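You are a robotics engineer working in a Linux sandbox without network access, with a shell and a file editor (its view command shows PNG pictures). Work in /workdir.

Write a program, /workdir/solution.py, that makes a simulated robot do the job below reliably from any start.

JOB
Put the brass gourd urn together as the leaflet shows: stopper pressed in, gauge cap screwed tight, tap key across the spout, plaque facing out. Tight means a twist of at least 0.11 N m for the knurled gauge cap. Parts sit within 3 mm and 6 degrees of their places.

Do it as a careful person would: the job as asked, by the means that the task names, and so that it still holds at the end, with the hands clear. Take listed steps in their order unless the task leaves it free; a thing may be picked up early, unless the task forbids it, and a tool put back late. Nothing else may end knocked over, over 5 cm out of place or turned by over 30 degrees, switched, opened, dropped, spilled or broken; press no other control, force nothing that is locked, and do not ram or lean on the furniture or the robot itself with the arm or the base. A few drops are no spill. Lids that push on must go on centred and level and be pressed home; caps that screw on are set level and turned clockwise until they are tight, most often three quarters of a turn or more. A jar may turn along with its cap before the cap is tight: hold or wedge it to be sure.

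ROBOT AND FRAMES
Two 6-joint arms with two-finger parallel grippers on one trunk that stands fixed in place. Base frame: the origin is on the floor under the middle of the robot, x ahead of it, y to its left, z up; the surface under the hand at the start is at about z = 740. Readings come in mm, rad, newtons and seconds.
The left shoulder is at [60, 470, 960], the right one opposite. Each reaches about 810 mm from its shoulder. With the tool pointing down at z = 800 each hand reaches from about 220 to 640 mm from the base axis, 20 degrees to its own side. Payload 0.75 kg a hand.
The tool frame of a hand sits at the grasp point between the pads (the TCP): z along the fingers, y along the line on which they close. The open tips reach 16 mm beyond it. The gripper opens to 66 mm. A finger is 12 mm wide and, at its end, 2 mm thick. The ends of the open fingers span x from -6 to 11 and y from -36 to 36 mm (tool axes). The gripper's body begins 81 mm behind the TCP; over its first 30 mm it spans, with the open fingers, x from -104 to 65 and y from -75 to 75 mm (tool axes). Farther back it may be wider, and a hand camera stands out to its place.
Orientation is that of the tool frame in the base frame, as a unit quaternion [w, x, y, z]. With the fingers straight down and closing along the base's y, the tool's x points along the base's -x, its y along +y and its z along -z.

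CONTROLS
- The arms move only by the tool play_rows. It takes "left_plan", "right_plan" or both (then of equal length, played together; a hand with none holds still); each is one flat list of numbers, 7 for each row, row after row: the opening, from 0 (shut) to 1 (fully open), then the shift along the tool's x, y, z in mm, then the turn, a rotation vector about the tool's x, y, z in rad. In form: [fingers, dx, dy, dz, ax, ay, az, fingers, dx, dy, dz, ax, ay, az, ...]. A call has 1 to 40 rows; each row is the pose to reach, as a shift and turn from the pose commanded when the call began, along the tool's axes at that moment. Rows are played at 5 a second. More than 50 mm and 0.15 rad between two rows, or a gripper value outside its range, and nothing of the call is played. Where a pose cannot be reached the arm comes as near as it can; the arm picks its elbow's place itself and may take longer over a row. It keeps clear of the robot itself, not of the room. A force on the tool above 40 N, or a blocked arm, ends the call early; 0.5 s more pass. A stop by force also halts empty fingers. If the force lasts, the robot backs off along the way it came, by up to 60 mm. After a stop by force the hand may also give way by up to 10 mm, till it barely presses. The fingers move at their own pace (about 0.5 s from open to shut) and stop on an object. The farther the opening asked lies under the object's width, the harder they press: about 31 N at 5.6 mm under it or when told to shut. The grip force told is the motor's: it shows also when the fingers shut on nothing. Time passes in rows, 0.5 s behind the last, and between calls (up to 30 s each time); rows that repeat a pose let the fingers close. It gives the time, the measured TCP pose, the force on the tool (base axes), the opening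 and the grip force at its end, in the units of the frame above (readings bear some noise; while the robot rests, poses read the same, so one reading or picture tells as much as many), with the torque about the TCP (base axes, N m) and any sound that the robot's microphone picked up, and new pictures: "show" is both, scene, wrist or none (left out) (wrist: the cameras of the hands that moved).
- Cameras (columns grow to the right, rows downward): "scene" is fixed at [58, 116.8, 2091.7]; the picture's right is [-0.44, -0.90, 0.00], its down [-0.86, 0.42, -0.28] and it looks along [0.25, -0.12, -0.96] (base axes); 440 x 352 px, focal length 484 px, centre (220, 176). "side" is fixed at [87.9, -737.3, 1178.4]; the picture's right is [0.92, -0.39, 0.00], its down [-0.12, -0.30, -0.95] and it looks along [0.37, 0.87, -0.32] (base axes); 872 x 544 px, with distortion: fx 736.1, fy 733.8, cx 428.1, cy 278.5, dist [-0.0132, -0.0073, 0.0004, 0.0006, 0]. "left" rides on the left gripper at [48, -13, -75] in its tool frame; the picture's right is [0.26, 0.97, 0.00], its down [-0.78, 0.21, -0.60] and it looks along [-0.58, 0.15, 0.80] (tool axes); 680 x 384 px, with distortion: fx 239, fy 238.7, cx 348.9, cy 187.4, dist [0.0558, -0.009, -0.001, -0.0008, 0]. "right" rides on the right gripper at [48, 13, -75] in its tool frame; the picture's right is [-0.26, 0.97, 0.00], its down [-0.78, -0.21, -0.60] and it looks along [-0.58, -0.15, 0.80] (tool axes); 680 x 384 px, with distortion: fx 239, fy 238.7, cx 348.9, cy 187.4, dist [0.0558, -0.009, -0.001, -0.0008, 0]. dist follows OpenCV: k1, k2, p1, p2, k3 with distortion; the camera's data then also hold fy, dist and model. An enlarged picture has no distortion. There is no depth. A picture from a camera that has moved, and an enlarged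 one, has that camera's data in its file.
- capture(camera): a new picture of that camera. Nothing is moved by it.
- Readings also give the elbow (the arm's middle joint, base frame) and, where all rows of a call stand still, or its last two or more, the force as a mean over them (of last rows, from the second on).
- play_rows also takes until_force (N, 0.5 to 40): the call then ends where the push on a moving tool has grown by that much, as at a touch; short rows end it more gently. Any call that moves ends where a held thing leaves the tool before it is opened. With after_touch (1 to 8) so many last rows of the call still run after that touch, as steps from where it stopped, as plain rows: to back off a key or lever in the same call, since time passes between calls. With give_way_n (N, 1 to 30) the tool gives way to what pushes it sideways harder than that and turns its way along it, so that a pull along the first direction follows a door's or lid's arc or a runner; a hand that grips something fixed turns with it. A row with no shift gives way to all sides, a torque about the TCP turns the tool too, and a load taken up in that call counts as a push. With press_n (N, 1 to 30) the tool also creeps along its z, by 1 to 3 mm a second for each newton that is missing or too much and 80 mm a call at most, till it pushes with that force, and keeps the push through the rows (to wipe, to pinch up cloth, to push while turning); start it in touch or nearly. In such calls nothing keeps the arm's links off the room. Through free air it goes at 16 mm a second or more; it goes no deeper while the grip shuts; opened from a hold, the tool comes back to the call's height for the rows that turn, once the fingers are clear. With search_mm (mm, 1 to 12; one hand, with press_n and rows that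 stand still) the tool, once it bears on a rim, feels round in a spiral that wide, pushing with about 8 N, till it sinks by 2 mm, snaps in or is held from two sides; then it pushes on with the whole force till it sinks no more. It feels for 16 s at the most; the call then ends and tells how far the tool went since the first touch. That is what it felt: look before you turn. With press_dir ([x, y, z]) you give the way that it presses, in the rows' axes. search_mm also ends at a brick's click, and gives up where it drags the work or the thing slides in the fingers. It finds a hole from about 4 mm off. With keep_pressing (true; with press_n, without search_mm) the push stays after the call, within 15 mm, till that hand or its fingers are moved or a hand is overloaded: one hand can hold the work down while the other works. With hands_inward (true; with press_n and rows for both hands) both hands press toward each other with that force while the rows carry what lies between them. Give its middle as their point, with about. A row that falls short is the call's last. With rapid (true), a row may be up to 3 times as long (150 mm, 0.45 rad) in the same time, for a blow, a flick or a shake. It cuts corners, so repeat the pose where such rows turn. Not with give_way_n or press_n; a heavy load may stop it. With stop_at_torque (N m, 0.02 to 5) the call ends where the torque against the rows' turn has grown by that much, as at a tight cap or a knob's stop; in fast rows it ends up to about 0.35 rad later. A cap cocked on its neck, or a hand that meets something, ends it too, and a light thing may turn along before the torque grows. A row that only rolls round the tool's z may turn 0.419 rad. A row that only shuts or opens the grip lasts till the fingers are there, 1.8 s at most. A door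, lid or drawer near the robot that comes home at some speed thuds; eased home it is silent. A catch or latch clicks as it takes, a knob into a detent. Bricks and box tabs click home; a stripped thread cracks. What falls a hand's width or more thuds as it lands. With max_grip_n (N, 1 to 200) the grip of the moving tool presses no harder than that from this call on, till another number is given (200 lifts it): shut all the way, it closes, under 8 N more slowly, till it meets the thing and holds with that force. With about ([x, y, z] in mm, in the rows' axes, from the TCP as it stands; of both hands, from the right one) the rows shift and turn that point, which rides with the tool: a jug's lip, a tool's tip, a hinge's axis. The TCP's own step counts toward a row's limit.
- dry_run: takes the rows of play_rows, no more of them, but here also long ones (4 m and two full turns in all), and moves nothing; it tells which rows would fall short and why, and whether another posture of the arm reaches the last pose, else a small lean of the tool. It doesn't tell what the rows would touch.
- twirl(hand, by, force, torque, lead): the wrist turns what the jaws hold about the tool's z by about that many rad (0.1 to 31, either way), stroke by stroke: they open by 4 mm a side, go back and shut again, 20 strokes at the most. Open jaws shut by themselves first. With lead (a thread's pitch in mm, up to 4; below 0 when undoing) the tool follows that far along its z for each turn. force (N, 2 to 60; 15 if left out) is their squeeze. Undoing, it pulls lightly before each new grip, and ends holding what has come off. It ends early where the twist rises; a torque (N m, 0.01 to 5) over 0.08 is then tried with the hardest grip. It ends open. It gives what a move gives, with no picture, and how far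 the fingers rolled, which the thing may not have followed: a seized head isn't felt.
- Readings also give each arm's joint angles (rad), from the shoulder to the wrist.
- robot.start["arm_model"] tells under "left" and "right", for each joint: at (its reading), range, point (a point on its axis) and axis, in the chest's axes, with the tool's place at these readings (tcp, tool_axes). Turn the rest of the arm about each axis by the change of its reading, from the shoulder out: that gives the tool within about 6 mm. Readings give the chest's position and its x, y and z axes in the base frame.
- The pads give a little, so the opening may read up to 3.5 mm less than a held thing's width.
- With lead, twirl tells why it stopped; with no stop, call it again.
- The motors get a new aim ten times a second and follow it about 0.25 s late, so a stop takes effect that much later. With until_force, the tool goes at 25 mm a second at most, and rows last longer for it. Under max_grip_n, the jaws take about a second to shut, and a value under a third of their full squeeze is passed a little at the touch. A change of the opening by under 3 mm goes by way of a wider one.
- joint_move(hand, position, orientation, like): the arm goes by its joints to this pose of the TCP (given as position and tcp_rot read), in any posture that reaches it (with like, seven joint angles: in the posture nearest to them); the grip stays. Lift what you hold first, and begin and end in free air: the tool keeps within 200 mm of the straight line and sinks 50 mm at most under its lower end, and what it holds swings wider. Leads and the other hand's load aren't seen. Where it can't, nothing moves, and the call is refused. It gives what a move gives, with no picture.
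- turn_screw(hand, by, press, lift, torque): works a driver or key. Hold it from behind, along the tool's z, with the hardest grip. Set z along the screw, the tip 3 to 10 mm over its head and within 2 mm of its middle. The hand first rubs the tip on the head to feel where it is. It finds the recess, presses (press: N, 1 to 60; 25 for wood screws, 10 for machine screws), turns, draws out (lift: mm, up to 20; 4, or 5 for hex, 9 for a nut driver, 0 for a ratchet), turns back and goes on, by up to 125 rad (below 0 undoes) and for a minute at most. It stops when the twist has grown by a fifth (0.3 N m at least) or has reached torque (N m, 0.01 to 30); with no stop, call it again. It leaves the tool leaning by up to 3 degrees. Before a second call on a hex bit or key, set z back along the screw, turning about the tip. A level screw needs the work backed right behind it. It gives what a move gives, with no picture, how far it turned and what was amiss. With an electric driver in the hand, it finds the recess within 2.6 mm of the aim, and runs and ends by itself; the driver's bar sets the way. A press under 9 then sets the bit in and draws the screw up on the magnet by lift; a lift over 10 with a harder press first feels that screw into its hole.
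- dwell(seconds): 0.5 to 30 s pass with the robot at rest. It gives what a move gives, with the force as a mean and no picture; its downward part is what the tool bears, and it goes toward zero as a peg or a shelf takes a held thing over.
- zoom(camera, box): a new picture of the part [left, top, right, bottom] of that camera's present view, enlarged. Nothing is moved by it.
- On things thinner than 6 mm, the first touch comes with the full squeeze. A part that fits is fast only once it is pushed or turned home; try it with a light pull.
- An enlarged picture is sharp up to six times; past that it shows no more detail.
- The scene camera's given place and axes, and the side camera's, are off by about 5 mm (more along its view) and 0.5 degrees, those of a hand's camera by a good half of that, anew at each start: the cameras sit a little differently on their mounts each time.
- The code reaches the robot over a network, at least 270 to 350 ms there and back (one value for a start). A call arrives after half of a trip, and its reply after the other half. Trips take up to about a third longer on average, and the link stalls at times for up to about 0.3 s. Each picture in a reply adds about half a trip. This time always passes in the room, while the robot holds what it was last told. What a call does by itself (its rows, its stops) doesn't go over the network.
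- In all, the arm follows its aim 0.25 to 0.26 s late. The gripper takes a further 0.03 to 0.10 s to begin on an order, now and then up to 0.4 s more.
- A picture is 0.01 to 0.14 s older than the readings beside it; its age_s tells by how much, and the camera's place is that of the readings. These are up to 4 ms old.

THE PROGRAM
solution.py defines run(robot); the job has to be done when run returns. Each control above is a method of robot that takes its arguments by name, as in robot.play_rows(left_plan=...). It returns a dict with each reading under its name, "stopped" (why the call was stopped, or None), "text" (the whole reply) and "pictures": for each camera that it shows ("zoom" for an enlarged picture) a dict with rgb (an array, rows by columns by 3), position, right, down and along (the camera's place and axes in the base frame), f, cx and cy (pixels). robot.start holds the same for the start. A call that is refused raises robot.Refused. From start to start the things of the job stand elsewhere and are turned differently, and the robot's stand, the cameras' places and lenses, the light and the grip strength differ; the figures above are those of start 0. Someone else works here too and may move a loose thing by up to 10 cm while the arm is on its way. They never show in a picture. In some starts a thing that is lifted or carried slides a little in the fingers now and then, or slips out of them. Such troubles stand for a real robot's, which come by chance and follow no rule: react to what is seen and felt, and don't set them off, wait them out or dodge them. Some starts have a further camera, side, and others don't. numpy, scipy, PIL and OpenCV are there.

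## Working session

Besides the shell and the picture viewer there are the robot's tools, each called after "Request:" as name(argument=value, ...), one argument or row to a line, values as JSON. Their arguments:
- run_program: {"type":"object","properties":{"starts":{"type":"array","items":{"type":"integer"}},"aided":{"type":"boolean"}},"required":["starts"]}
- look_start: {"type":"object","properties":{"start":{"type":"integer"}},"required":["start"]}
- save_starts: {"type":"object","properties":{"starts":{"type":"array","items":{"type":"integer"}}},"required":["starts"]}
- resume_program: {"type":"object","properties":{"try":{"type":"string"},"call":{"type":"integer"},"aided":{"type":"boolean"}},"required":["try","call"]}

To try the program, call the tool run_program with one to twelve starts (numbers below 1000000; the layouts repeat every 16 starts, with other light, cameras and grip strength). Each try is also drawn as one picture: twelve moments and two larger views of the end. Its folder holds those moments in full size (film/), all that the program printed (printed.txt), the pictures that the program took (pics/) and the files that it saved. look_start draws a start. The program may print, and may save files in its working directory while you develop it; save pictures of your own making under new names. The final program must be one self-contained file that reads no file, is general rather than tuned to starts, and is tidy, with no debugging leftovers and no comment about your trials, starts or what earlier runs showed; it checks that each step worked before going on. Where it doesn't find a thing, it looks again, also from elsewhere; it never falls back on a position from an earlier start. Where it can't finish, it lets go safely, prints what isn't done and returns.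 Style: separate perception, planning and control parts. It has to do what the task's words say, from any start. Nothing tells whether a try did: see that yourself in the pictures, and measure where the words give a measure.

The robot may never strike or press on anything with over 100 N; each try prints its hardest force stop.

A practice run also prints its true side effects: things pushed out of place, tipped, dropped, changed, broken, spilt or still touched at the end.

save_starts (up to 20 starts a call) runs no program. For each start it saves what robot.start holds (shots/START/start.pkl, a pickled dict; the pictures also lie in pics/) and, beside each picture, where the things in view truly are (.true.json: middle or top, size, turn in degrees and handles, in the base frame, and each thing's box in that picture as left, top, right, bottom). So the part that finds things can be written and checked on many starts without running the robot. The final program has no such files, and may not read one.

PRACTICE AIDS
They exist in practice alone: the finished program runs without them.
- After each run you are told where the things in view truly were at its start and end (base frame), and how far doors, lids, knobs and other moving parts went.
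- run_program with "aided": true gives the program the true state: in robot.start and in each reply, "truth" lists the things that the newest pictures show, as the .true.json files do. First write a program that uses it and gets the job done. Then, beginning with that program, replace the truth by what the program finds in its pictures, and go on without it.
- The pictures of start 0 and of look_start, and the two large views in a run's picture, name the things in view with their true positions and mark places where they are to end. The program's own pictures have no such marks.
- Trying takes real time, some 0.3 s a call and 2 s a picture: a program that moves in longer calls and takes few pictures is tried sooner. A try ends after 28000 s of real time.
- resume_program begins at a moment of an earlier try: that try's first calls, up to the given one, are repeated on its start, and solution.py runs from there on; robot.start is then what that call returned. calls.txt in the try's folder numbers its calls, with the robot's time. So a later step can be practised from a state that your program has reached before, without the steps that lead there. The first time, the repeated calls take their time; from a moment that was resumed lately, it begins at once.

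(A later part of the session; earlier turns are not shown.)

```bash
cd /workdir && cat src/c_kinematics.py src/d_belief.py
```

```text
# ======================================================================
# Kinematics of one arm
# ======================================================================

UPPER_ARM, FOREARM, HAND_LENGTH = np.array([60.0, 0, 300]), 300.0, 199.7
TOOL_AXES = np.array([[0, 0, 1.0], [0, 1, 0], [-1, 0, 0]])
LOW_LIMIT = np.array([-2.9, -1.7, 0.15, -2.9, 0.22, -2.95])
HIGH_LIMIT = np.array([2.9, 1.17, 2.9, 2.9, 1.8, 2.95])


def tool_pose(point, bearing, tilt, flipped=False):
    """The tool with its pads at `point`, leaning by `tilt` from straight down toward `bearing`.
    The jaws close level; the camera is on the lower side unless flipped."""
    R = rot_z(bearing) @ rot_y(np.pi / 2 - tilt) @ TOOL_AXES @ rot_z(np.pi * flipped)
    return pose(R, point) @ shift(*-PAD)


class Kinematics:
    def __init__(self, shoulder):
        self.shoulder = np.asarray(shoulder, float)

    def chain(self, q):
        """The tool's pose, and each joint's axis and place."""
        base = rot_z(q[0])
        elbow = self.shoulder + base @ rot_y(q[1]) @ UPPER_ARM
        forearm = base @ rot_y(q[1] + q[2] - np.pi / 2)
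        wrist = elbow + FOREARM * forearm[:, 0]
        hand = forearm @ rot_x(q[3]) @ rot_y(q[4])
        axes = np.array([UP, base[:, 1], base[:, 1], forearm[:, 0], hand[:, 1], hand[:, 0]])
        places = np.array([self.shoulder, self.shoulder, elbow, wrist, wrist, wrist])
        return pose(hand @ rot_x(q[5]) @ TOOL_AXES, wrist + HAND_LENGTH * hand[:, 0]), axes, places

    def tool(self, q):
        return self.chain(q)[0]

    def twists(self, q):
        """6 x 6: the twist that each joint gives."""
        _, axes, places = self.chain(q)
        return np.vstack([np.cross(places, axes).T, axes.T])

    def refine(self, q, T, sigma):
        """Corrects rounded joint readings by a reading T of the tool's pose, good to `sigma`."""
        here = self.tool(q)
        J = adjoint(inverse(here)) @ self.twists(q) / sigma[:, None]
        return q + np.linalg.solve(J.T @ J + np.eye(6) / 1e-3 ** 2, J.T @ (to_six(inverse(here) @ T) / sigma))

    def weight_torques(self, q, load=0.0):
        """The torque (N m) with which gravity turns each joint."""
        T, axes, places = self.chain(q)
        masses = ((0.8, 2, 0.3 * places[1] + 0.7 * places[2]), (0.75, 4, 0.5 * (places[2] + places[3])),
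                  (0.7, 6, apply(T, (-10, 0, -130))), (load, 6, T[:3, 3]))
        torques = np.zeros(6)
        for mass, joints, centre in masses:
            torques[:joints] -= 9.81e-3 * mass * np.cross(axes, centre - places)[:joints, 2]
        return torques

    def solve(self, T, slack=0.0):
        """Joint angles for the pose, elbow up; None beyond the working range widened by `slack`."""
        hand = T[:3, :3] @ TOOL_AXES.T
        x, y, z = T[:3, 3] - HAND_LENGTH * hand[:, 0] - self.shoulder
        upper, out = np.linalg.norm(UPPER_ARM), np.hypot(x, y)
        span = np.hypot(out, z)
        if not 100 < span < upper + FOREARM - 0.5:
            return None
        slope = np.arctan2(out, z) - np.arccos((upper ** 2 + span ** 2 - FOREARM ** 2) / (2 * upper * span))
        pitch = np.arctan2(upper * np.cos(slope) - z, out - upper * np.sin(slope))
        waist, shoulder = np.arctan2(y, x), slope - np.arctan2(UPPER_ARM[0], UPPER_ARM[2])
        M = (rot_z(waist) @ rot_y(pitch)).T @ hand
        q = np.array([waist, shoulder, pitch + np.pi / 2 - shoulder, np.arctan2(M[1, 0], -M[2, 0]),
                      np.arccos(np.clip(M[0, 0], -1, 1)), np.arctan2(M[0, 1], M[0, 2])])
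        strained = span > upper + FOREARM - 18 + 100 * slack
        return None if strained or np.any(q < LOW_LIMIT - slack) or np.any(q > HIGH_LIMIT + slack) else q
# ======================================================================
# Perception I: one joint estimate of all poses and of the arms' and cameras' errors
# ======================================================================


class Belief:
    """Kalman filter over the small errors of every frame."""

    def __init__(self):
        self.cov = np.zeros((0, 0))
        self.frames = []

    def enrol(self, frame, sigma):
        size = len(self.cov)
        self.cov = np.pad(self.cov, (0, len(sigma)))
        self.cov[size:, size:] = np.diag(np.square(sigma))
        self.frames.append(frame)
        return slice(size, len(self.cov))

    def relation(self, camera, thing):
        """The thing's pose in the camera's axes, and how it depends on the errors."""
        return inverse(camera.pose) @ thing.pose, adjoint(inverse(thing.pose)) @ (thing.jacobian() - camera.jacobian())

    def observe(self, camera, thing, seen, info, pull):
        """Takes in a measured relation: quadratic cost with `info` and `pull` about the pose `seen`."""
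        applied = np.zeros(len(self.cov))
        for _ in range(3):
            now, J = self.relation(camera, thing)
            gain = self.cov @ J.T @ np.linalg.inv(np.eye(6) + info @ J @ self.cov @ J.T)
            total = gain @ (pull - info @ (to_six(inverse(seen) @ now) - J @ applied))
            for frame in self.frames:
                frame.correct((total - applied)[frame.span])
            applied = total
        self.cov -= gain @ info @ J @ self.cov
        self.cov = (self.cov + self.cov.T) / 2


def sigmas(level, height, tilt, turn):
    return np.array([level, level, height, tilt * DEG, tilt * DEG, turn * DEG])


class Frame:
    """A pose held relative to a parent frame (None: the robot's base)."""

    def __init__(self, belief, parent, local, sigma):
        self.belief, self.parent, self.local = belief, parent, local
        self.span = belief.enrol(self, sigma)

    @property
    def pose(self):
        return self.local if self.parent is None else self.parent.pose @ self.local

    def jacobian(self):
        J = np.zeros((6, len(self.belief.cov))) if self.parent is None else self.parent.jacobian()
        J[:, self.span] += adjoint(self.pose)
        return J

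    def correct(self, error):
        self.local = self.local @ from_six(error)

    def doubt(self, sigma, about=None):
        """Covariance, in the frame's axes, of a move given in the axes of the pose `about`."""
        A = np.eye(6) if about is None else adjoint(inverse(self.pose) @ about)
        return A @ np.diag(np.square(sigma)) @ A.T

    def loosen(self, cov):
        self.belief.cov[self.span, self.span] += cov

    def put(self, parent, T, sigma, about=None):
        """Starts afresh at the base-frame pose T."""
        self.parent, self.local = parent, inverse(parent.pose) @ T
        self.belief.cov[self.span, :] = self.belief.cov[:, self.span] = 0
        self.loosen(self.doubt(sigma, about))

    def hand_to(self, parent):
        """Changes the parent and keeps all that is known."""
        T, F = self.pose, np.eye(len(self.belief.cov))
        F[self.span] = adjoint(inverse(T)) @ (self.jacobian() - parent.jacobian())
        self.belief.cov = F @ self.belief.cov @ F.T
        self.parent, self.local = parent, inverse(parent.pose) @ T


class Thing(Frame):
    """`mishap` is the covariance of a shift that it may suffer unseen where it now is; `odds` are its log odds."""

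    def __init__(self, belief, name):
        super().__init__(belief, None, np.eye(4), np.zeros(6))
        self.name, self.shape = name, SHAPES[name]
        self.known, self.doubted, self.mishap, self.odds = False, False, None, 0.0

    def cloud(self):
        return apply(self.pose, self.shape.cloud)

    def turn_round(self):
        """Takes its back for its front."""
        signs = np.array([-1, -1, 1, -1, -1, 1])
        self.local, self.mishap = self.local @ spin(np.pi), self.mishap * np.outer(signs, signs)
        self.belief.cov[self.span, :] *= signs[:, None]
        self.belief.cov[:, self.span] *= signs


class Hand:
    """Where a gripper truly is: the joint readings, plus joint offsets, bending under weight
    and a remainder that changes as the arm moves on."""

    REMAINDER = np.array([0.9, 0.9, 0.9, 0.25 * DEG, 0.25 * DEG, 0.25 * DEG])

    def __init__(self, belief, name, kinematics, q):
        self.belief, self.name, self.kinematics = belief, name, kinematics
        self.side = 1 if name == "left" else -1
        self.errors = np.zeros(18)
        self.span = belief.enrol(self, np.concatenate([
            np.array([1.5, 1.5, 1.5, 2.5, 2.5, 2.5, 0, 0.2, 0.4, 1.5, 1.0, 0]) * DEG, self.REMAINDER]))
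        self.opening, self.load = FULL_OPENING, 0.0
        self.camera = self.held = self.grip = None
        self.q = self.q_looked = q
        self.correct(0)

    def bent(self, q):
        return q + self.errors[:6] + self.errors[6:12] * self.kinematics.weight_torques(q, self.load)

    def pose_at(self, q):
        return self.kinematics.tool(self.bent(q)) @ from_six(self.errors[12:])

    def joints_for(self, T, slack=0.0):
        """The joint readings at which the tool is truly at T."""
        q = self.kinematics.solve(T @ inverse(from_six(self.errors[12:])), slack)
        return None if q is None else 2 * q - self.bent(q)

    def read(self, q):
        self.q = q
        self.pose = self.pose_at(q)

    def correct(self, error):
        self.errors += error
        self.read(self.q)

    def jacobian(self):
        twists = self.kinematics.twists(self.bent(self.q))
        J = np.zeros((6, len(self.belief.cov)))
        J[:, self.span] = np.hstack([twists, twists * self.kinematics.weight_torques(self.q, self.load),
                                     adjoint(self.pose)])
        return J

    def age(self):
        """Lets the remainder fade by the way that the arm has gone since the last picture."""
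        way = np.linalg.norm((self.q - self.q_looked) * (1, 1, 1, 0.5, 0.5, 0.3))
        kept = np.exp(-(way / 0.6) ** 2 - 0.015 * (way > 0.002))
        last, cov = slice(self.span.stop - 6, self.span.stop), self.belief.cov
        cov[last, :] *= kept
        cov[:, last] *= kept
        cov[last, last] += np.diag((1 - kept ** 2) * self.REMAINDER ** 2)
        self.errors[12:] *= kept
        self.q_looked = self.q
        self.read(self.q)

    def strain(self, amount=1.5):
        """Allows for a contact force, come or gone, that bends the arm unseen."""
        last = slice(self.span.stop - 6, self.span.stop)
        self.belief.cov[last, last] += np.diag((amount * self.REMAINDER) ** 2)

    def pieces(self, opening=None):
        """The gripper's shapes with their places in the tool's axes."""
        half = (self.opening if opening is None else opening) / 2
        return ([(FINGERS[side], shift(0, side * half, 0)) for side in (1, -1)]
                + [(shape, np.eye(4)) for shape in PALM + [LENS[self.side]]])

    def links(self, q=None):
        """Shoulder, elbow and wrist."""
        return self.kinematics.chain(self.bent(self.q if q is None else q))[2][1:4]

    def limbs(self):
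        shoulder, elbow, wrist = self.links()
        return Shape([rod(shoulder, elbow, 45), rod(elbow, wrist, 40)], step=200)
```

```bash
cd /workdir && cat src/e_vision.py
```

```text
# ======================================================================
# Perception II: matching a shape's edges to a picture
# ======================================================================

BINS = 8
EDGE_ERROR, EDGE_RUN = 0.2, 20.0    # an edge may show this far off its model, alike over this length


def camera_pose(picture):
    u, _, vt = np.linalg.svd(np.column_stack([picture["right"], picture["down"], picture["along"]]))
    return pose(u @ vt, picture["position"])


def root(cov):
    values, vectors = np.linalg.eigh(cov)
    return vectors * np.sqrt(np.maximum(values, 0))


class View:
    """An undistorted picture, with the frame of the camera that took it."""

    def __init__(self, picture, camera):
        self.camera, self.focal = camera, float(picture["f"])
        self.centre = np.array([picture["cx"], picture["cy"]]) - 0.5
        self.rgb = picture["rgb"]
        self.size = np.array(self.rgb.shape[1::-1])
        self.lab = cv2.GaussianBlur(cv2.cvtColor(self.rgb.astype(np.float32) / 255, cv2.COLOR_RGB2Lab), (0, 0), 0.8)
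        self.maps = {}

    def project(self, points):
        return points[..., :2] / np.maximum(points[..., 2:], 1) * self.focal + self.centre

    def inside(self, pixels, border=4):
        return np.all((pixels > border) & (pixels < self.size - 1 - border), -1)

    def sample(self, image, pixels):
        pixels = np.asarray(pixels, np.float32)
        return cv2.remap(image, pixels[..., 0], pixels[..., 1], cv2.INTER_LINEAR, borderMode=cv2.BORDER_REPLICATE)

    @cached_property
    def tints(self):
        """Masks of what is brass-coloured, dark and colourful, judged against the table's grey."""
        rgb = cv2.GaussianBlur(self.rgb, (0, 0), 1.2).astype(np.float32) + 4
        few = rgb[::6, ::6].reshape(-1, 3)
        few = few[np.ptp(few, axis=1) < 0.25 * few.max(1)]
        grey = np.median(few[few.sum(1) >= np.percentile(few.sum(1), 70)], 0)
        red, green, blue = cv2.split(rgb / grey.astype(np.float32))
        high, low = np.maximum(red, np.maximum(green, blue)), np.minimum(red, np.minimum(green, blue))
        return {"brass": (blue < 0.62 * green) & (green > 0.6 * red) & (green < 1.05 * red), "dark": green < 0.6,
                "colourful": (low < 0.62 * high) & (high > 0.3)}

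    @cached_property
    def gaps(self):
        """For each of some directions: how far each pixel lies from an edge that runs that way."""
        smooth = cv2.GaussianBlur(self.lab, (0, 0), 0.8)
        gx, gy = cv2.Sobel(smooth, -1, 1, 0, scale=1 / 8), cv2.Sobel(smooth, -1, 0, 1, scale=1 / 8)
        xx, xy, yy = (cv2.transform(a * b, np.ones((1, 3))) for a, b in ((gx, gx), (gx, gy), (gy, gy)))
        angle, strength = 0.5 * np.arctan2(2 * xy, xx - yy), np.sqrt(xx + yy)
        floor = 100 * max(0.5, 2.5 * np.median(strength[::4, ::4]))
        edges = cv2.Canny(*((100 * strength * f(angle)).astype(np.int16) for f in (np.cos, np.sin)),
                          floor, 1.8 * floor, L2gradient=True) > 0
        gaps = []
        for k in range(BINS):
            others = np.ones(edges.shape, np.uint8)
            others[edges] = np.abs(wrap(angle[edges] - k * np.pi / BINS, np.pi)) > 21 * DEG
            gaps.append(np.minimum(4 * cv2.distanceTransform(others, cv2.DIST_L2, 3), 255).astype(np.uint8))
        return gaps

    def closeness(self, tolerance):
        """Per direction and pixel: how much nearer an edge is than is usual round there."""
        level = round(3 * np.log2(tolerance))
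        if level not in self.maps:
            width = 2 ** (level / 3)
            table = np.round(127 * np.exp(-0.5 * (np.arange(256) / 4 / width) ** 2)).astype(np.uint8)
            near = [cv2.LUT(gap, table) for gap in self.gaps]
            usual = [cv2.blur(n, (int(10 * width) + 15,) * 2) for n in near]
            self.maps = {level: np.array([n.astype(np.int8) - (0.7 * u).astype(np.int8) for n, u in zip(near, usual)])}
            self.maps[level][:, [0, -1]] = self.maps[level][:, :, [0, -1]] = 0
        return self.maps[level]

    def rate(self, columns, rows, normals, tolerance):
        """Rates placings of an outline: one line of columns and rows for each."""
        width, height = self.size
        bins = np.round(np.arctan2(normals[:, 1], normals[:, 0]) * BINS / np.pi).astype(np.int32) % BINS
        cell = np.clip(rows + 0.5, 0, height - 1).astype(np.int32) + bins * np.int32(height)
        cell = cell * np.int32(width) + np.clip(columns + 0.5, 0, width - 1).astype(np.int32)
        return self.closeness(tolerance).ravel()[cell].mean(1, dtype=np.float32) / 127

    def peaks(self, pixels, normals, reach):
        """The strongest edges across each sample: their offsets and how much each is to be trusted."""
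        steps = np.arange(-reach - 2, reach + 3.0)
        across = pixels[:, None] + steps[:, None] * normals[:, None]
        tangent = (normals @ [[0, 1], [-1, 0]])[:, None]
        profile = sum(self.sample(self.lab, across + k * tangent) for k in range(-2, 3)) / 5
        slope = np.linalg.norm(profile[:, 2:] - profile[:, :-2], axis=2) / 2
        before, here, after = slope[:, :-2], slope[:, 1:-1], slope[:, 2:]
        strength = np.where((here > before) & (here >= after), here, 0)
        offset = steps[2:-2] + 0.5 * (before - after) / np.minimum(before - 2 * here + after, -1e-6)
        best = np.argsort(-strength, 1)[:, :4]
        offset, strength = np.take_along_axis(offset, best, 1), np.take_along_axis(strength, best, 1)
        return offset, np.clip((strength - 0.4) / 1.6, 0, 1) ** 0.7 * (strength / (strength[:, :1] + 1e-6)) ** 0.3


def uncovered(points, covers):
    """Which points (camera's axes) are not behind one of the covers, given as (shape, pose)."""
    free, ways = np.ones(len(points), bool), unit(points)
    for shape, T in covers:
        centre = apply(T, shape.centre)
        near = np.flatnonzero(free & (centre @ centre - (ways @ centre) ** 2 < shape.radius ** 2))
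        if len(near):
            back = inverse(T)
            free[near] = first_hits(shape.solids, back[:3, 3], apply(back, points[near]))[0] > 0.998
    return free


class Outline:
    """The edges that a view should show of a shape at the pose T (camera's axes)."""

    def __init__(self, view, shape, T, covers=(), samples=400):
        eye = inverse(T)[:3, 3]
        scale = max(apply(T, shape.centre)[2], 50) / view.focal
        step = np.clip(15 * shape.radius / samples, 4 * scale, 12 * scale + 1500 / samples)
        found = []
        for solid in shape.solids:
            where, rim = solid.pick(eye, step)
            found.append((solid.place(*where), *solid.directions(*where), rim))
        points, tangents, outward, rim = map(np.concatenate, zip(*found))
        seen = apply(T, points)
        keep = np.flatnonzero((seen[:, 2] > 25) & view.inside(view.project(seen)) & shape.shows(points, rim))
        keep = keep[first_hits(shape.solids, eye, points[keep] + 0.25 * outward[keep])[0] > 0.9995]
        keep = keep[uncovered(apply(T, points[keep] + 0.25 * outward[keep]), covers)]
        self.points, self.seen, self.count = points[keep], seen[keep], len(keep)
        self.pixels = view.project(self.seen)
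        self.length, self.extent = self.count * step, self.count * step / scale
        self.worth = 1 / (1 + EDGE_RUN / step * (EDGE_ERROR / scale / 1.2) ** 2)
        lens = np.concatenate([np.tile(np.eye(2), (self.count, 1, 1)), -self.seen[:, :2, None] / self.seen[:, 2:, None]], 2)
        lens = lens @ T[:3, :3] * (view.focal / self.seen[:, 2, None, None])
        self.normals = unit(np.einsum("nij,nj->ni", lens, tangents[keep])) @ [[0, -1], [1, 0]]
        self.motion = np.concatenate([lens, np.cross(self.points[:, None], lens)], 2)
        self.across = np.einsum("ni,nij->nj", self.normals, self.motion)
        self.swell = rim[keep] * np.sign(np.sum(self.across[:, :3] * outward[keep], 1)) * np.hypot(0.25, 0.1 / scale)

    def some(self, count):
        return np.linspace(0, self.count - 1, min(count, self.count)).astype(int)


def distinct_best(scores, places, apart, count):
    """The numbers of the best scores whose places lie apart."""
    scores, best = scores.copy(), []
    while len(best) < count and scores.max() > (0.6 * best[0][0] if best else 0):
        best.append((scores.max(), scores.argmax()))
        scores[np.linalg.norm(places - places[best[-1][1]], axis=1) < apart] = 0
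    return [number for _, number in best]


def likely_moves(view, outline, cov, budget=60000):
    """Tries a grid of moves within the covariance: the best few, and the grid's tolerance in pixels."""
    L, some = root(cov), outline.some(110)
    _, sizes, modes = np.linalg.svd(outline.across @ L / np.sqrt(outline.count), full_matrices=False)
    tolerance = 1.3
    while np.prod(2 * np.round(3 * sizes / tolerance) + 1) > budget:
        tolerance *= 1.15
    counts = np.round(3 * sizes / tolerance)
    grid = np.stack(np.meshgrid(*(np.arange(-n, n + 1) for n in counts)), -1).reshape(-1, 6) * tolerance
    unlikely = np.sum((grid / np.maximum(sizes, tolerance / 2)) ** 2, 1)
    grid, unlikely = grid[unlikely < 13], unlikely[unlikely < 13]
    moves = (grid / np.maximum(sizes, 1e-6) @ modes @ L.T).astype(np.float32)
    columns, rows = (moves @ outline.motion[some, k].T.astype(np.float32) + outline.pixels[some, k].astype(np.float32)
                     for k in (0, 1))
    scores = view.rate(columns, rows, outline.normals[some], tolerance) - 0.003 * unlikely
    return moves[distinct_best(scores, grid, 2.5 * tolerance, 3)].astype(float), tolerance


class Match:
    """Draws a shape from the pose `start` onto the picture's edges, held by the covariance about `expected`."""

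    def __init__(self, view, shape, start, expected, cov, covers, tolerance):
        self.pose, self.support, self.moved = start, 0.0, False
        prior = np.eye(7)
        prior[:6, :6] = np.linalg.inv(cov + np.diag(sigmas(0.02, 0.02, 0.02, 0.02) ** 2))
        for reach, fine in ((int(2.5 * tolerance) + 3, 1.5), (4, 0.9)):
            self.outline = outline = Outline(view, shape, self.pose, covers)
            if outline.count < 15:
                return
            offsets, trust = view.peaks(outline.pixels, outline.normals, reach)
            J, move = np.column_stack([outline.across, outline.swell]), np.zeros(7)
            drawn = prior @ np.append(to_six(inverse(self.pose) @ expected), 0)
            for width in np.geomspace(max(reach / 2.5, fine), fine, 6):
                weights = trust * np.exp(-0.5 * ((offsets - (J @ move)[:, None]) / width) ** 2)
                best = np.arange(outline.count), weights.argmax(1)
                weighted = J.T * weights[best] / max(width, 1.2) ** 2
                info, pull = weighted @ J, weighted @ offsets[best]
                move = np.linalg.solve(info + prior, pull + drawn)
            self.anchor, self.pose = self.pose, self.pose @ from_six(move[:6])
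        self.weights, self.support = weights[best], float(weights[best].mean())
        share = info[:6, 6] / (info[6, 6] + 1)
        info, pull = info[:6, :6] - np.outer(share, info[6, :6]), pull[:6] - share * pull[6]
        damping = np.linalg.inv(np.eye(6) / outline.worth + info @ self.model_error(outline.points.mean(0)))
        self.info, self.pull = damping @ info, damping @ pull

    def model_error(self, middle):
        A = adjoint(shift(*middle))
        cov = A @ np.diag(sigmas(0.1, 0.1, 0.15, 0.15) ** 2) @ A.T
        sight = 0.002 * (middle - inverse(self.pose)[:3, 3])
        cov[:3, :3] += np.outer(sight, sight)
        return cov

    def plausibility(self, expected, cov):
        """Log likelihood of such a match, if the thing lay within the covariance about `expected`."""
        before, found = (to_six(inverse(self.anchor) @ T) for T in (expected, self.pose))
        gain = (found - before) @ (self.pull - self.info @ (found + before) / 2)
        slope, widened = self.pull - self.info @ before, np.eye(6) + self.info @ cov
        return 0.5 * (slope @ cov @ np.linalg.solve(widened, slope) - np.linalg.slogdet(widened)[1]) - gain


def best_match(view, shape, expected, cov, covers, mishap=None, odds=0.0):
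    """The most credible match: within the covariance, or widened by a mishap that has these log odds.
    None if the view shows too little of the shape."""
    outline = Outline(view, shape, expected, covers)
    if outline.count < 15 or outline.extent < 90:
        return None
    cases, matches = [(cov, 0.0)] + ([] if mishap is None else [(cov + mishap, odds)]), []
    for searched, _ in cases:
        if all(match.support < 0.85 for match in matches):
            moves, tolerance = likely_moves(view, outline, searched)
            for move in moves if len(moves) else np.zeros((1, 6)):
                apart = [outline.across @ (move - to_six(inverse(expected) @ match.pose)) for match in matches]
                if all(np.sqrt(np.mean(gap ** 2)) > tolerance for gap in apart):
                    matches.append(Match(view, shape, expected @ from_six(move), expected, searched, covers, tolerance))
    weight = min(outline.length / 6, 120)
    rated = [(weight * match.support + match.plausibility(expected, case[0]) + case[1], match, case is not cases[0])
             for match in matches if match.support > 0 for case in cases]
    if not rated:
        return matches[0]
    _, best, best.moved = max(rated, key=lambda entry: entry[0])
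    return best
```

```bash
cd /workdir && cat src/f_eyes.py
```

```text
# ======================================================================
# Perception III: taking pictures, finding things and keeping track of them
# ======================================================================

TABLE_AREA = (215, 720, -420, 480)
SEEN_SUPPORT, FOUND_SUPPORT = 0.42, 0.52
HOLDERS = {"rack": {"key": shift(0, 0, 4), "tube": shift(100, 0, 4)}, "stand": {"plaque": shift(0, 0, 4)}}
LOOKS = {       # in the order of the search: a point of each thing, and the tint that shows how far round it
    "leaflet": ((0, 0, 0), None, 0), "urn": ((0, 0, 80), "brass", 55), "dome": ((0, 0, 45), "brass", 38),
    "rack": ((50, 0, 21), "dark", 12), "stand": ((0, 0, 14), "dark", 12), "basket": ((0, 0, 30), None, 0),
    "disc": ((0, 0, 3), None, 0), "stem": ((0, 0, 10), None, 0), "stopper": ((0, 0, 15), "brass", 11),
    "cap": ((0, 0, 20), "brass", 10), "key": ((0, 0, 39), "dark", 3), "tube": ((0, 0, 45), None, 0),
    "plaque": ((0, 0, 22), "dark", 2)}


def read_joints(reply, name, kinematics):
    mirror = -1 if name == "left" else 1
    q = np.delete(reply[name + "_joint angles"], 2) * (mirror, 1, 1, mirror, 1, mirror)
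    return kinematics.refine(q, pose(kinematics.tool(q)[:3, :3], reply[name + "_position"]), sigmas(0.15, 0.15, 9, 9))


def levelled(T, height=TABLE_Z):
    return pose(rot_z(heading(T)), (T[0, 3], T[1, 3], height))


def table_grid(step, area=TABLE_AREA):
    x, y = np.meshgrid(np.arange(area[0], area[1], step), np.arange(area[2], area[3], step))
    return np.column_stack([x.ravel(), y.ravel(), np.full(x.size, TABLE_Z)])


def sweep(view, shape, rest, places, turns, covers):
    """Tries the shape, resting as in `rest`, at all places and turns: the best few base-frame poses."""
    to_camera, rated = inverse(view.camera.pose), []
    distance = np.linalg.norm(apply(to_camera, places), axis=1).mean()
    tolerance = max(2.0 * view.focal / distance, 1.5)
    cells = np.unique((places - places.min(0)) // (0.13 * distance), axis=0, return_inverse=True)[1].ravel()
    for cell in range(cells.max() + 1):
        near = places[cells == cell]
        middle = near.mean(0)
        shifts = ((near - middle) @ to_camera[:3, :3].T).astype(np.float32)
        for turn in turns:
            outline = Outline(view, shape, to_camera @ pose(rot_z(turn), middle) @ rest, covers, samples=100)
            if outline.count >= 15:
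                some = outline.some(70)
                x, y, z = (shifts[:, k, None] + outline.seen[some, k].astype(np.float32) for k in range(3))
                z = view.focal / z
                scores = view.rate(x * z + float(view.centre[0]), y * z + float(view.centre[1]),
                                   outline.normals[some], tolerance)
                rated += [(scores[k], *near[k], turn) for k in np.argsort(-scores)[:12]]
    if not rated:
        return []
    rated = np.array(rated)
    apart = np.column_stack([rated[:, 1:3], 25 * np.cos(rated[:, 4]), 25 * np.sin(rated[:, 4])])
    return [pose(rot_z(rated[k, 4]), rated[k, 1:4]) @ rest for k in distinct_best(rated[:, 0], apart, 14, 5)]


class Eyes:
    """Keeps the belief about hands and things up to date from pictures."""

    def __init__(self, robot):
        self.robot, self.belief, start = robot, Belief(), robot.start
        self.table = Frame(self.belief, None, np.eye(4), np.zeros(6))
        self.things = {name: Thing(self.belief, name) for name in SHAPES}
        self.overhead = Frame(self.belief, None, camera_pose(start["pictures"]["scene"]), sigmas(5, 10, 0.5, 0.5))
        self.hands, self.mounts, self.clutter = {}, {}, np.zeros((0, 3))
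        for name, side in (("left", 1), ("right", -1)):
            kinematics = Kinematics(np.add(start["chest position"], (60, 470 * side, 0)))
            hand = self.hands[name] = Hand(self.belief, name, kinematics, read_joints(start, name, kinematics))
            self.mounts[name] = inverse(hand.pose) @ camera_pose(start["pictures"][name])
            hand.camera = Frame(self.belief, hand, self.mounts[name], sigmas(2.6, 5, 0.3, 0.3))
        for holder, stowed in HOLDERS.items():
            for name, T in stowed.items():
                self.stow(self.things[name], self.things[holder], T)
        self.lettering = 0.0        # the evidence that the plaque's text is on the side it is taken to be on

    def known(self):
        return [thing for thing in self.things.values()
                if thing.known and (not isinstance(thing.parent, Thing) or thing.parent.known)]

    def covers(self, camera, without=()):
        """All that may hide something from the camera, in its axes."""
        found = [(thing.shape, thing.pose) for thing in self.known() if thing not in without]
        for hand in self.hands.values():
            if hand.camera is camera:
                found += [(shape, hand.pose @ T) for shape, T in hand.pieces()[:2] if hand not in without]
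            else:
                found += [(shape, hand.pose @ T) for shape, T in hand.pieces()] + [(hand.limbs(), np.eye(4))]
        back = inverse(camera.pose)
        return [(shape, back @ T) for shape, T in found]

    # ---------------------------------------------------------------- pictures

    def from_above(self, area=TABLE_AREA):
        """The scene camera's picture, four times enlarged where it shows the area."""
        whole = self.robot.capture(camera="scene")["pictures"]["scene"]
        view, (height, width) = View(whole, self.overhead), whole["rgb"].shape[:2]
        places = table_grid(20, (area[0] + 25, area[1] + 40, area[2] + 40, area[3] - 40))
        pixels = view.project(apply(inverse(self.overhead.pose), np.vstack([places, places + 150 * UP])))
        big = cv2.resize(whole["rgb"], None, fx=4, fy=4, interpolation=cv2.INTER_CUBIC).astype(np.float32)
        gains = [1.0]
        for column, row in np.unique(pixels[view.inside(pixels)] // (width / 4, height / 4), axis=0):
            box_ = [int(v) for v in np.array([column, row, column + 1, row + 1]) * (width, height, width, height) / 4]
            tile = self.robot.zoom(camera="scene", box=box_)["pictures"]["zoom"]
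            scale = 4 * whole["f"] / tile["f"]
            offset = 4 * np.array([whole["cx"], whole["cy"]]) - 0.5 - scale * (np.array([tile["cx"], tile["cy"]]) - 0.5)
            placed = cv2.warpAffine(tile["rgb"], np.column_stack([scale * np.eye(2), offset]), big.shape[1::-1],
                                    borderMode=cv2.BORDER_REPLICATE)
            part = slice(4 * box_[1], 4 * box_[3]), slice(4 * box_[0], 4 * box_[2])
            unclipped = np.maximum(big[part], placed[part]).max(2) < 250
            gains.append(big[part][unclipped].mean() / placed[part][unclipped].mean())
            big[part] = placed[part] * gains[-1]
        rgb = np.clip(big / max(gains) + 0.5, 0, 255).astype(np.uint8)
        return View({"rgb": rgb, **{key: 4 * whole[key] for key in ("f", "cx", "cy")}}, self.overhead)

    def from_hand(self, hand, points=None, margin=12):
        """A picture of the hand's camera, enlarged on the base-frame points."""
        lens = self.robot.start["pictures"][hand.name]
        size = np.array(lens["rgb"].shape[1::-1], float)
        low, high = np.zeros(2), size
        if points is not None:
            seen = apply(inverse(hand.camera.pose), points)
            depth = np.maximum(seen[:, 2:], 40)
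            pixels = np.clip(seen[:, :2] / depth * lens["f"] + (lens["cx"], lens["cy"]), 0, size)
            half = size * np.clip(((np.ptp(pixels, axis=0) / 2 + margin * lens["f"] / depth.mean()) / size).max(),
                                  max(0.11 * lens["f"] / depth.mean(), 0.1), 0.5)
            middle = np.clip((pixels.min(0) + pixels.max(0)) / 2, half, size - half)
            low, high = middle - half, middle + half
        picture = self.robot.zoom(camera=hand.name, box=[round(v) for v in (*low, *high)])["pictures"]["zoom"]
        read = camera_pose(picture) @ inverse(self.mounts[hand.name])
        hand.read(hand.kinematics.refine(hand.q, read, sigmas(0.1, 0.1, 0.05, 0.05)))
        hand.age()
        return View(picture, hand.camera)

    # ---------------------------------------------------------------- tracking

    def check(self, view, thing, needed=SEEN_SUPPORT):
        """Measures the thing in the view. True: seen; False: not where it should be; None: hidden."""
        expected, J = self.belief.relation(view.camera, thing)
        match = best_match(view, thing.shape, expected, J @ self.belief.cov @ J.T, self.covers(view.camera, [thing]),
                           thing.mishap, thing.odds)
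        if match is None or match.support < needed:
            return match and (False if match.outline.length > 2.5 * thing.shape.radius else None)
        if match.moved:
            thing.loosen(thing.mishap)
        self.belief.observe(view.camera, thing, match.anchor, match.info, match.pull)
        if thing.name == "plaque":
            self.read_plaque(view, thing, match.pose)
        return True

    def read_plaque(self, view, plaque, T):
        """Tells the plaque's lettered face (its -y) from its plain back, and turns its frame round if need be."""
        eye = inverse(T)[:3, 3] - (0, 0, 24)
        side, facing = np.sign(eye[1]), abs(unit(eye)[1])
        if view.focal * facing / np.linalg.norm(eye) < 0.8 or facing < 0.3:
            return
        x, z = np.meshgrid(np.arange(-18, 18.1, 0.5), np.arange(6, 38.1, 0.5))
        seen = apply(T, np.stack([x, np.full(x.shape, 3.5 * side), z], -1))
        pixels = view.project(seen)
        shown = view.inside(pixels) & uncovered(seen.reshape(-1, 3), self.covers(view.camera, [plaque])).reshape(x.shape)
        shown = cv2.erode(shown.astype(np.uint8), np.ones((7, 7), np.uint8)) > 0
        if shown.mean() > 0.35:
            yellow = view.sample(view.lab, pixels) @ np.array([1, -0.5, 1], np.float32)
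            strokes = cv2.morphologyEx(yellow, cv2.MORPH_TOPHAT, np.ones((9, 9), np.uint8))
            self.lettering -= side * np.clip(np.log(strokes[shown].mean() / 2.0 + 1e-3), -1, 1)
        if self.lettering < 0:
            self.lettering = -self.lettering
            plaque.turn_round()

    def look(self, hand, wanted=(), points=None):
        """Takes a picture with the hand and measures all that shows in it; tells how the wanted things fared."""
        view, outcome = self.from_hand(hand, points), {}
        if points is None and hand.held is None:
            self.check_fingers(view, hand)
        for thing in sorted(self.known(), key=lambda thing: -thing.shape.radius):
            if thing in wanted:
                outcome[thing] = self.check(view, thing)
            elif thing.name != "leaflet" and self.shows_well(view, thing):
                self.check(view, thing, needed=0.55)
        return [outcome.get(thing) for thing in wanted]

    def shows_well(self, view, thing):
        T = self.belief.relation(view.camera, thing)[0]
        return Outline(view, thing.shape, T, self.covers(view.camera, [thing]), samples=100).extent > 250

    def check_fingers(self, view, hand):
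        """Measures where the hand's camera sits, by the fingers in its picture."""
        expected, J = self.belief.relation(view.camera, hand)
        match = best_match(view, Jaws(hand.opening), expected, J @ self.belief.cov @ J.T, [])
        if match is None or match.support < 0.6:
            return False
        damping = np.linalg.inv(np.eye(6) + match.info @ np.diag(sigmas(0.4, 0.4, 0.4, 0.4) ** 2))
        self.belief.observe(view.camera, hand, match.anchor, damping @ match.info, damping @ match.pull)
        return True

    # ---------------------------------------------------------------- handling

    @staticmethod
    def gripped(thing, hand, grip):
        """Notes that the fingers have centred the thing between them and that it now rides with the hand."""
        thing.hand_to(hand)
        thing.local[1, 3] -= apply(thing.local, (0, 0, grip.height))[1]
        pads = hand.pose @ shift(*PAD)
        thing.loosen(thing.doubt(np.array([0.8, 0.5, 0.8, 1.2 * DEG, 2 * DEG, 1.2 * DEG]), pads))
        thing.mishap = thing.doubt(np.array([3, 0.5, 3, 2.5 * DEG, 8 * DEG, 2.5 * DEG]), pads)
        thing.mishap, thing.odds = thing.mishap + thing.doubt(sigmas(0, 3, 0, 0)), -2.0
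        hand.held, hand.grip, hand.load = thing, grip, PARTS[thing.name].mass if thing.name in PARTS else 0.0
        hand.read(hand.q)
        hand.strain(1.0)

    def released(self, hand, in_urn):
        """Notes that the held thing now stands in its seat or on the table."""
        thing, urn, turn = hand.held, self.things["urn"], 0 if hand.held.shape.round else 2
        if in_urn:
            part = PARTS[thing.name]
            seat = (urn.pose @ part.seat)[:3, 3]
            T = levelled(thing.pose, seat[2] + np.clip(thing.pose[2, 3] - seat[2], 0, part.proud))
            T[:2, 3] = (T[:2, 3] + seat[:2]) / 2
            thing.put(urn, T, sigmas(0.8, 0.8, 1, turn))
            thing.mishap, thing.odds = thing.doubt(sigmas(2.5, 4, 4, 4 * turn)), -3.0
        else:
            self.stand(thing, levelled(thing.pose), 2, 2 * turn)
        self.emptied(hand)

    def lost(self, hand):
        """Notes that the held thing has left the hand and has to be searched for."""
        thing = hand.held
        self.stand(thing, levelled(thing.pose), 10, 10)
        thing.known = False
        self.emptied(hand)

    @staticmethod
    def emptied(hand):
        hand.held, hand.load = None, 0.0
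        hand.read(hand.q)
        hand.strain()

    def stand(self, thing, T, place, turn):
        """Notes that the thing rests on the table at T, good to so many mm and degrees."""
        level = pose(None, T[:3, 3])
        thing.put(self.table, T, sigmas(place, 0.3, 0.1, turn), about=level)
        thing.known, thing.mishap = True, thing.doubt(sigmas(4, 0, 0, 3 * (turn > 0)), about=level)
        thing.odds = -7.0 if thing.name == "urn" else -4.0

    def jostled(self, hand, turn):
        """Allows for the hand having dragged the urn, by about so many degrees."""
        urn = self.things["urn"]
        urn.loosen(urn.doubt(sigmas(0.5 * turn, 0, 0, turn)))
        hand.strain(0.7)

    # ---------------------------------------------------------------- searching

    def free_places(self, view, name, area):
        """Places in view that are not taken and show the thing's tint."""
        (_, _, height), tint, radius = LOOKS[name]
        places = table_grid(3.0, area)
        seen = apply(inverse(view.camera.pose), places + height * UP)
        pixels = view.project(seen)
        keep = view.inside(pixels) & (seen[:, 2] > 60)
        if tint and keep.any():
            width = int(1.6 * radius * view.focal / np.median(seen[keep, 2])) + 1
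            share = cv2.blur(view.tints[tint].astype(np.float32), (width, width))
            share = cv2.dilate(share, np.ones((int(12 * view.focal / np.median(seen[keep, 2])) + 1,) * 2))
            keep[keep] = share[tuple(pixels[keep].astype(int).T[::-1])] > (0.75 if radius > 20 else 0.4)
        keep[keep] = uncovered(seen[keep], self.covers(view.camera))
        for thing in self.known():
            local = apply(inverse(thing.pose), places[keep] + 10 * UP)
            behind = (local[:, 0] > 0) & (np.abs(local[:, 1]) < 210) & (thing.name == "leaflet")
            keep[keep] = (thing.shape.distance(local, 7) > 6) & ~behind
        return places[keep]

    def find(self, view, name, area=TABLE_AREA):
        """Searches the table for the thing, and takes it into the belief if it shows."""
        thing = self.things[name]
        carried = [solid.moved(other.local) for other in self.things.values() if other.parent is thing and other.known
                   for solid in other.shape.solids]
        shape = Shape(thing.shape.solids + carried, step=8) if carried else thing.shape
        turns = [0.0] if shape.round else np.arange(0, 2 * np.pi, min(5 / shape.radius, 0.15))
        if name == "leaflet":
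            area, turns = (560, 820, -200, 300), np.arange(-25, 26, 1.5) * DEG
        places, covers, rated = self.free_places(view, name, area), self.covers(view.camera), [(0, None, None)]
        rest = shift(*LOOKS[name][0] * np.array([-1, -1, 0]))
        for T in sweep(view, shape, rest, places, turns, covers) if len(places) else ():
            thing.put(self.table, T, sigmas(3, 0.3, 0.1, 0 if shape.round else 3), about=pose(None, T[:3, 3]))
            expected, J = self.belief.relation(view.camera, thing)
            match = best_match(view, shape, expected, J @ self.belief.cov @ J.T, covers)
            if match:
                shown = match.outline.count / Outline(view, shape, match.pose).count
                rated.append((match.support * min(shown + 0.2, 1), match, T))
        rating, match, T = max(rated, key=lambda entry: entry[0])
        if rating < FOUND_SUPPORT:
            return False
        self.stand(thing, T, 40, 0 if shape.round else 20)
        self.belief.observe(view.camera, thing, match.anchor, match.info, match.pull)
        return True

    @staticmethod
    def stow(thing, holder, T):
        """Notes that the thing stands loosely in a holder."""
        turn = {"key": 4, "plaque": 2}.get(thing.name, 0)
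        thing.put(holder, T, sigmas(0.8, 0.4, 1.2, turn))
        thing.known, thing.mishap, thing.odds = True, thing.doubt(sigmas(1.5, 2, 2, 2 * turn)), -4.0

    def note_clutter(self, view):
        """Takes colourful patches that belong to nothing known for low obstacles."""
        mask, back = view.tints["colourful"].astype(np.uint8), inverse(view.camera.pose)
        for thing in self.known():
            hull = cv2.convexHull(view.project(apply(back, thing.cloud())).astype(np.int32))
            cv2.polylines(cv2.fillConvexPoly(mask, hull, 0), [hull], True, 0, 15)
        mask = cv2.morphologyEx(mask, cv2.MORPH_OPEN, np.ones((5, 5), np.uint8))
        places = table_grid(5.0) + 12 * UP
        pixels = view.project(apply(back, places))
        keep = view.inside(pixels)
        self.clutter = places[keep][mask[tuple(pixels[keep].astype(int).T[::-1])] > 0]
```

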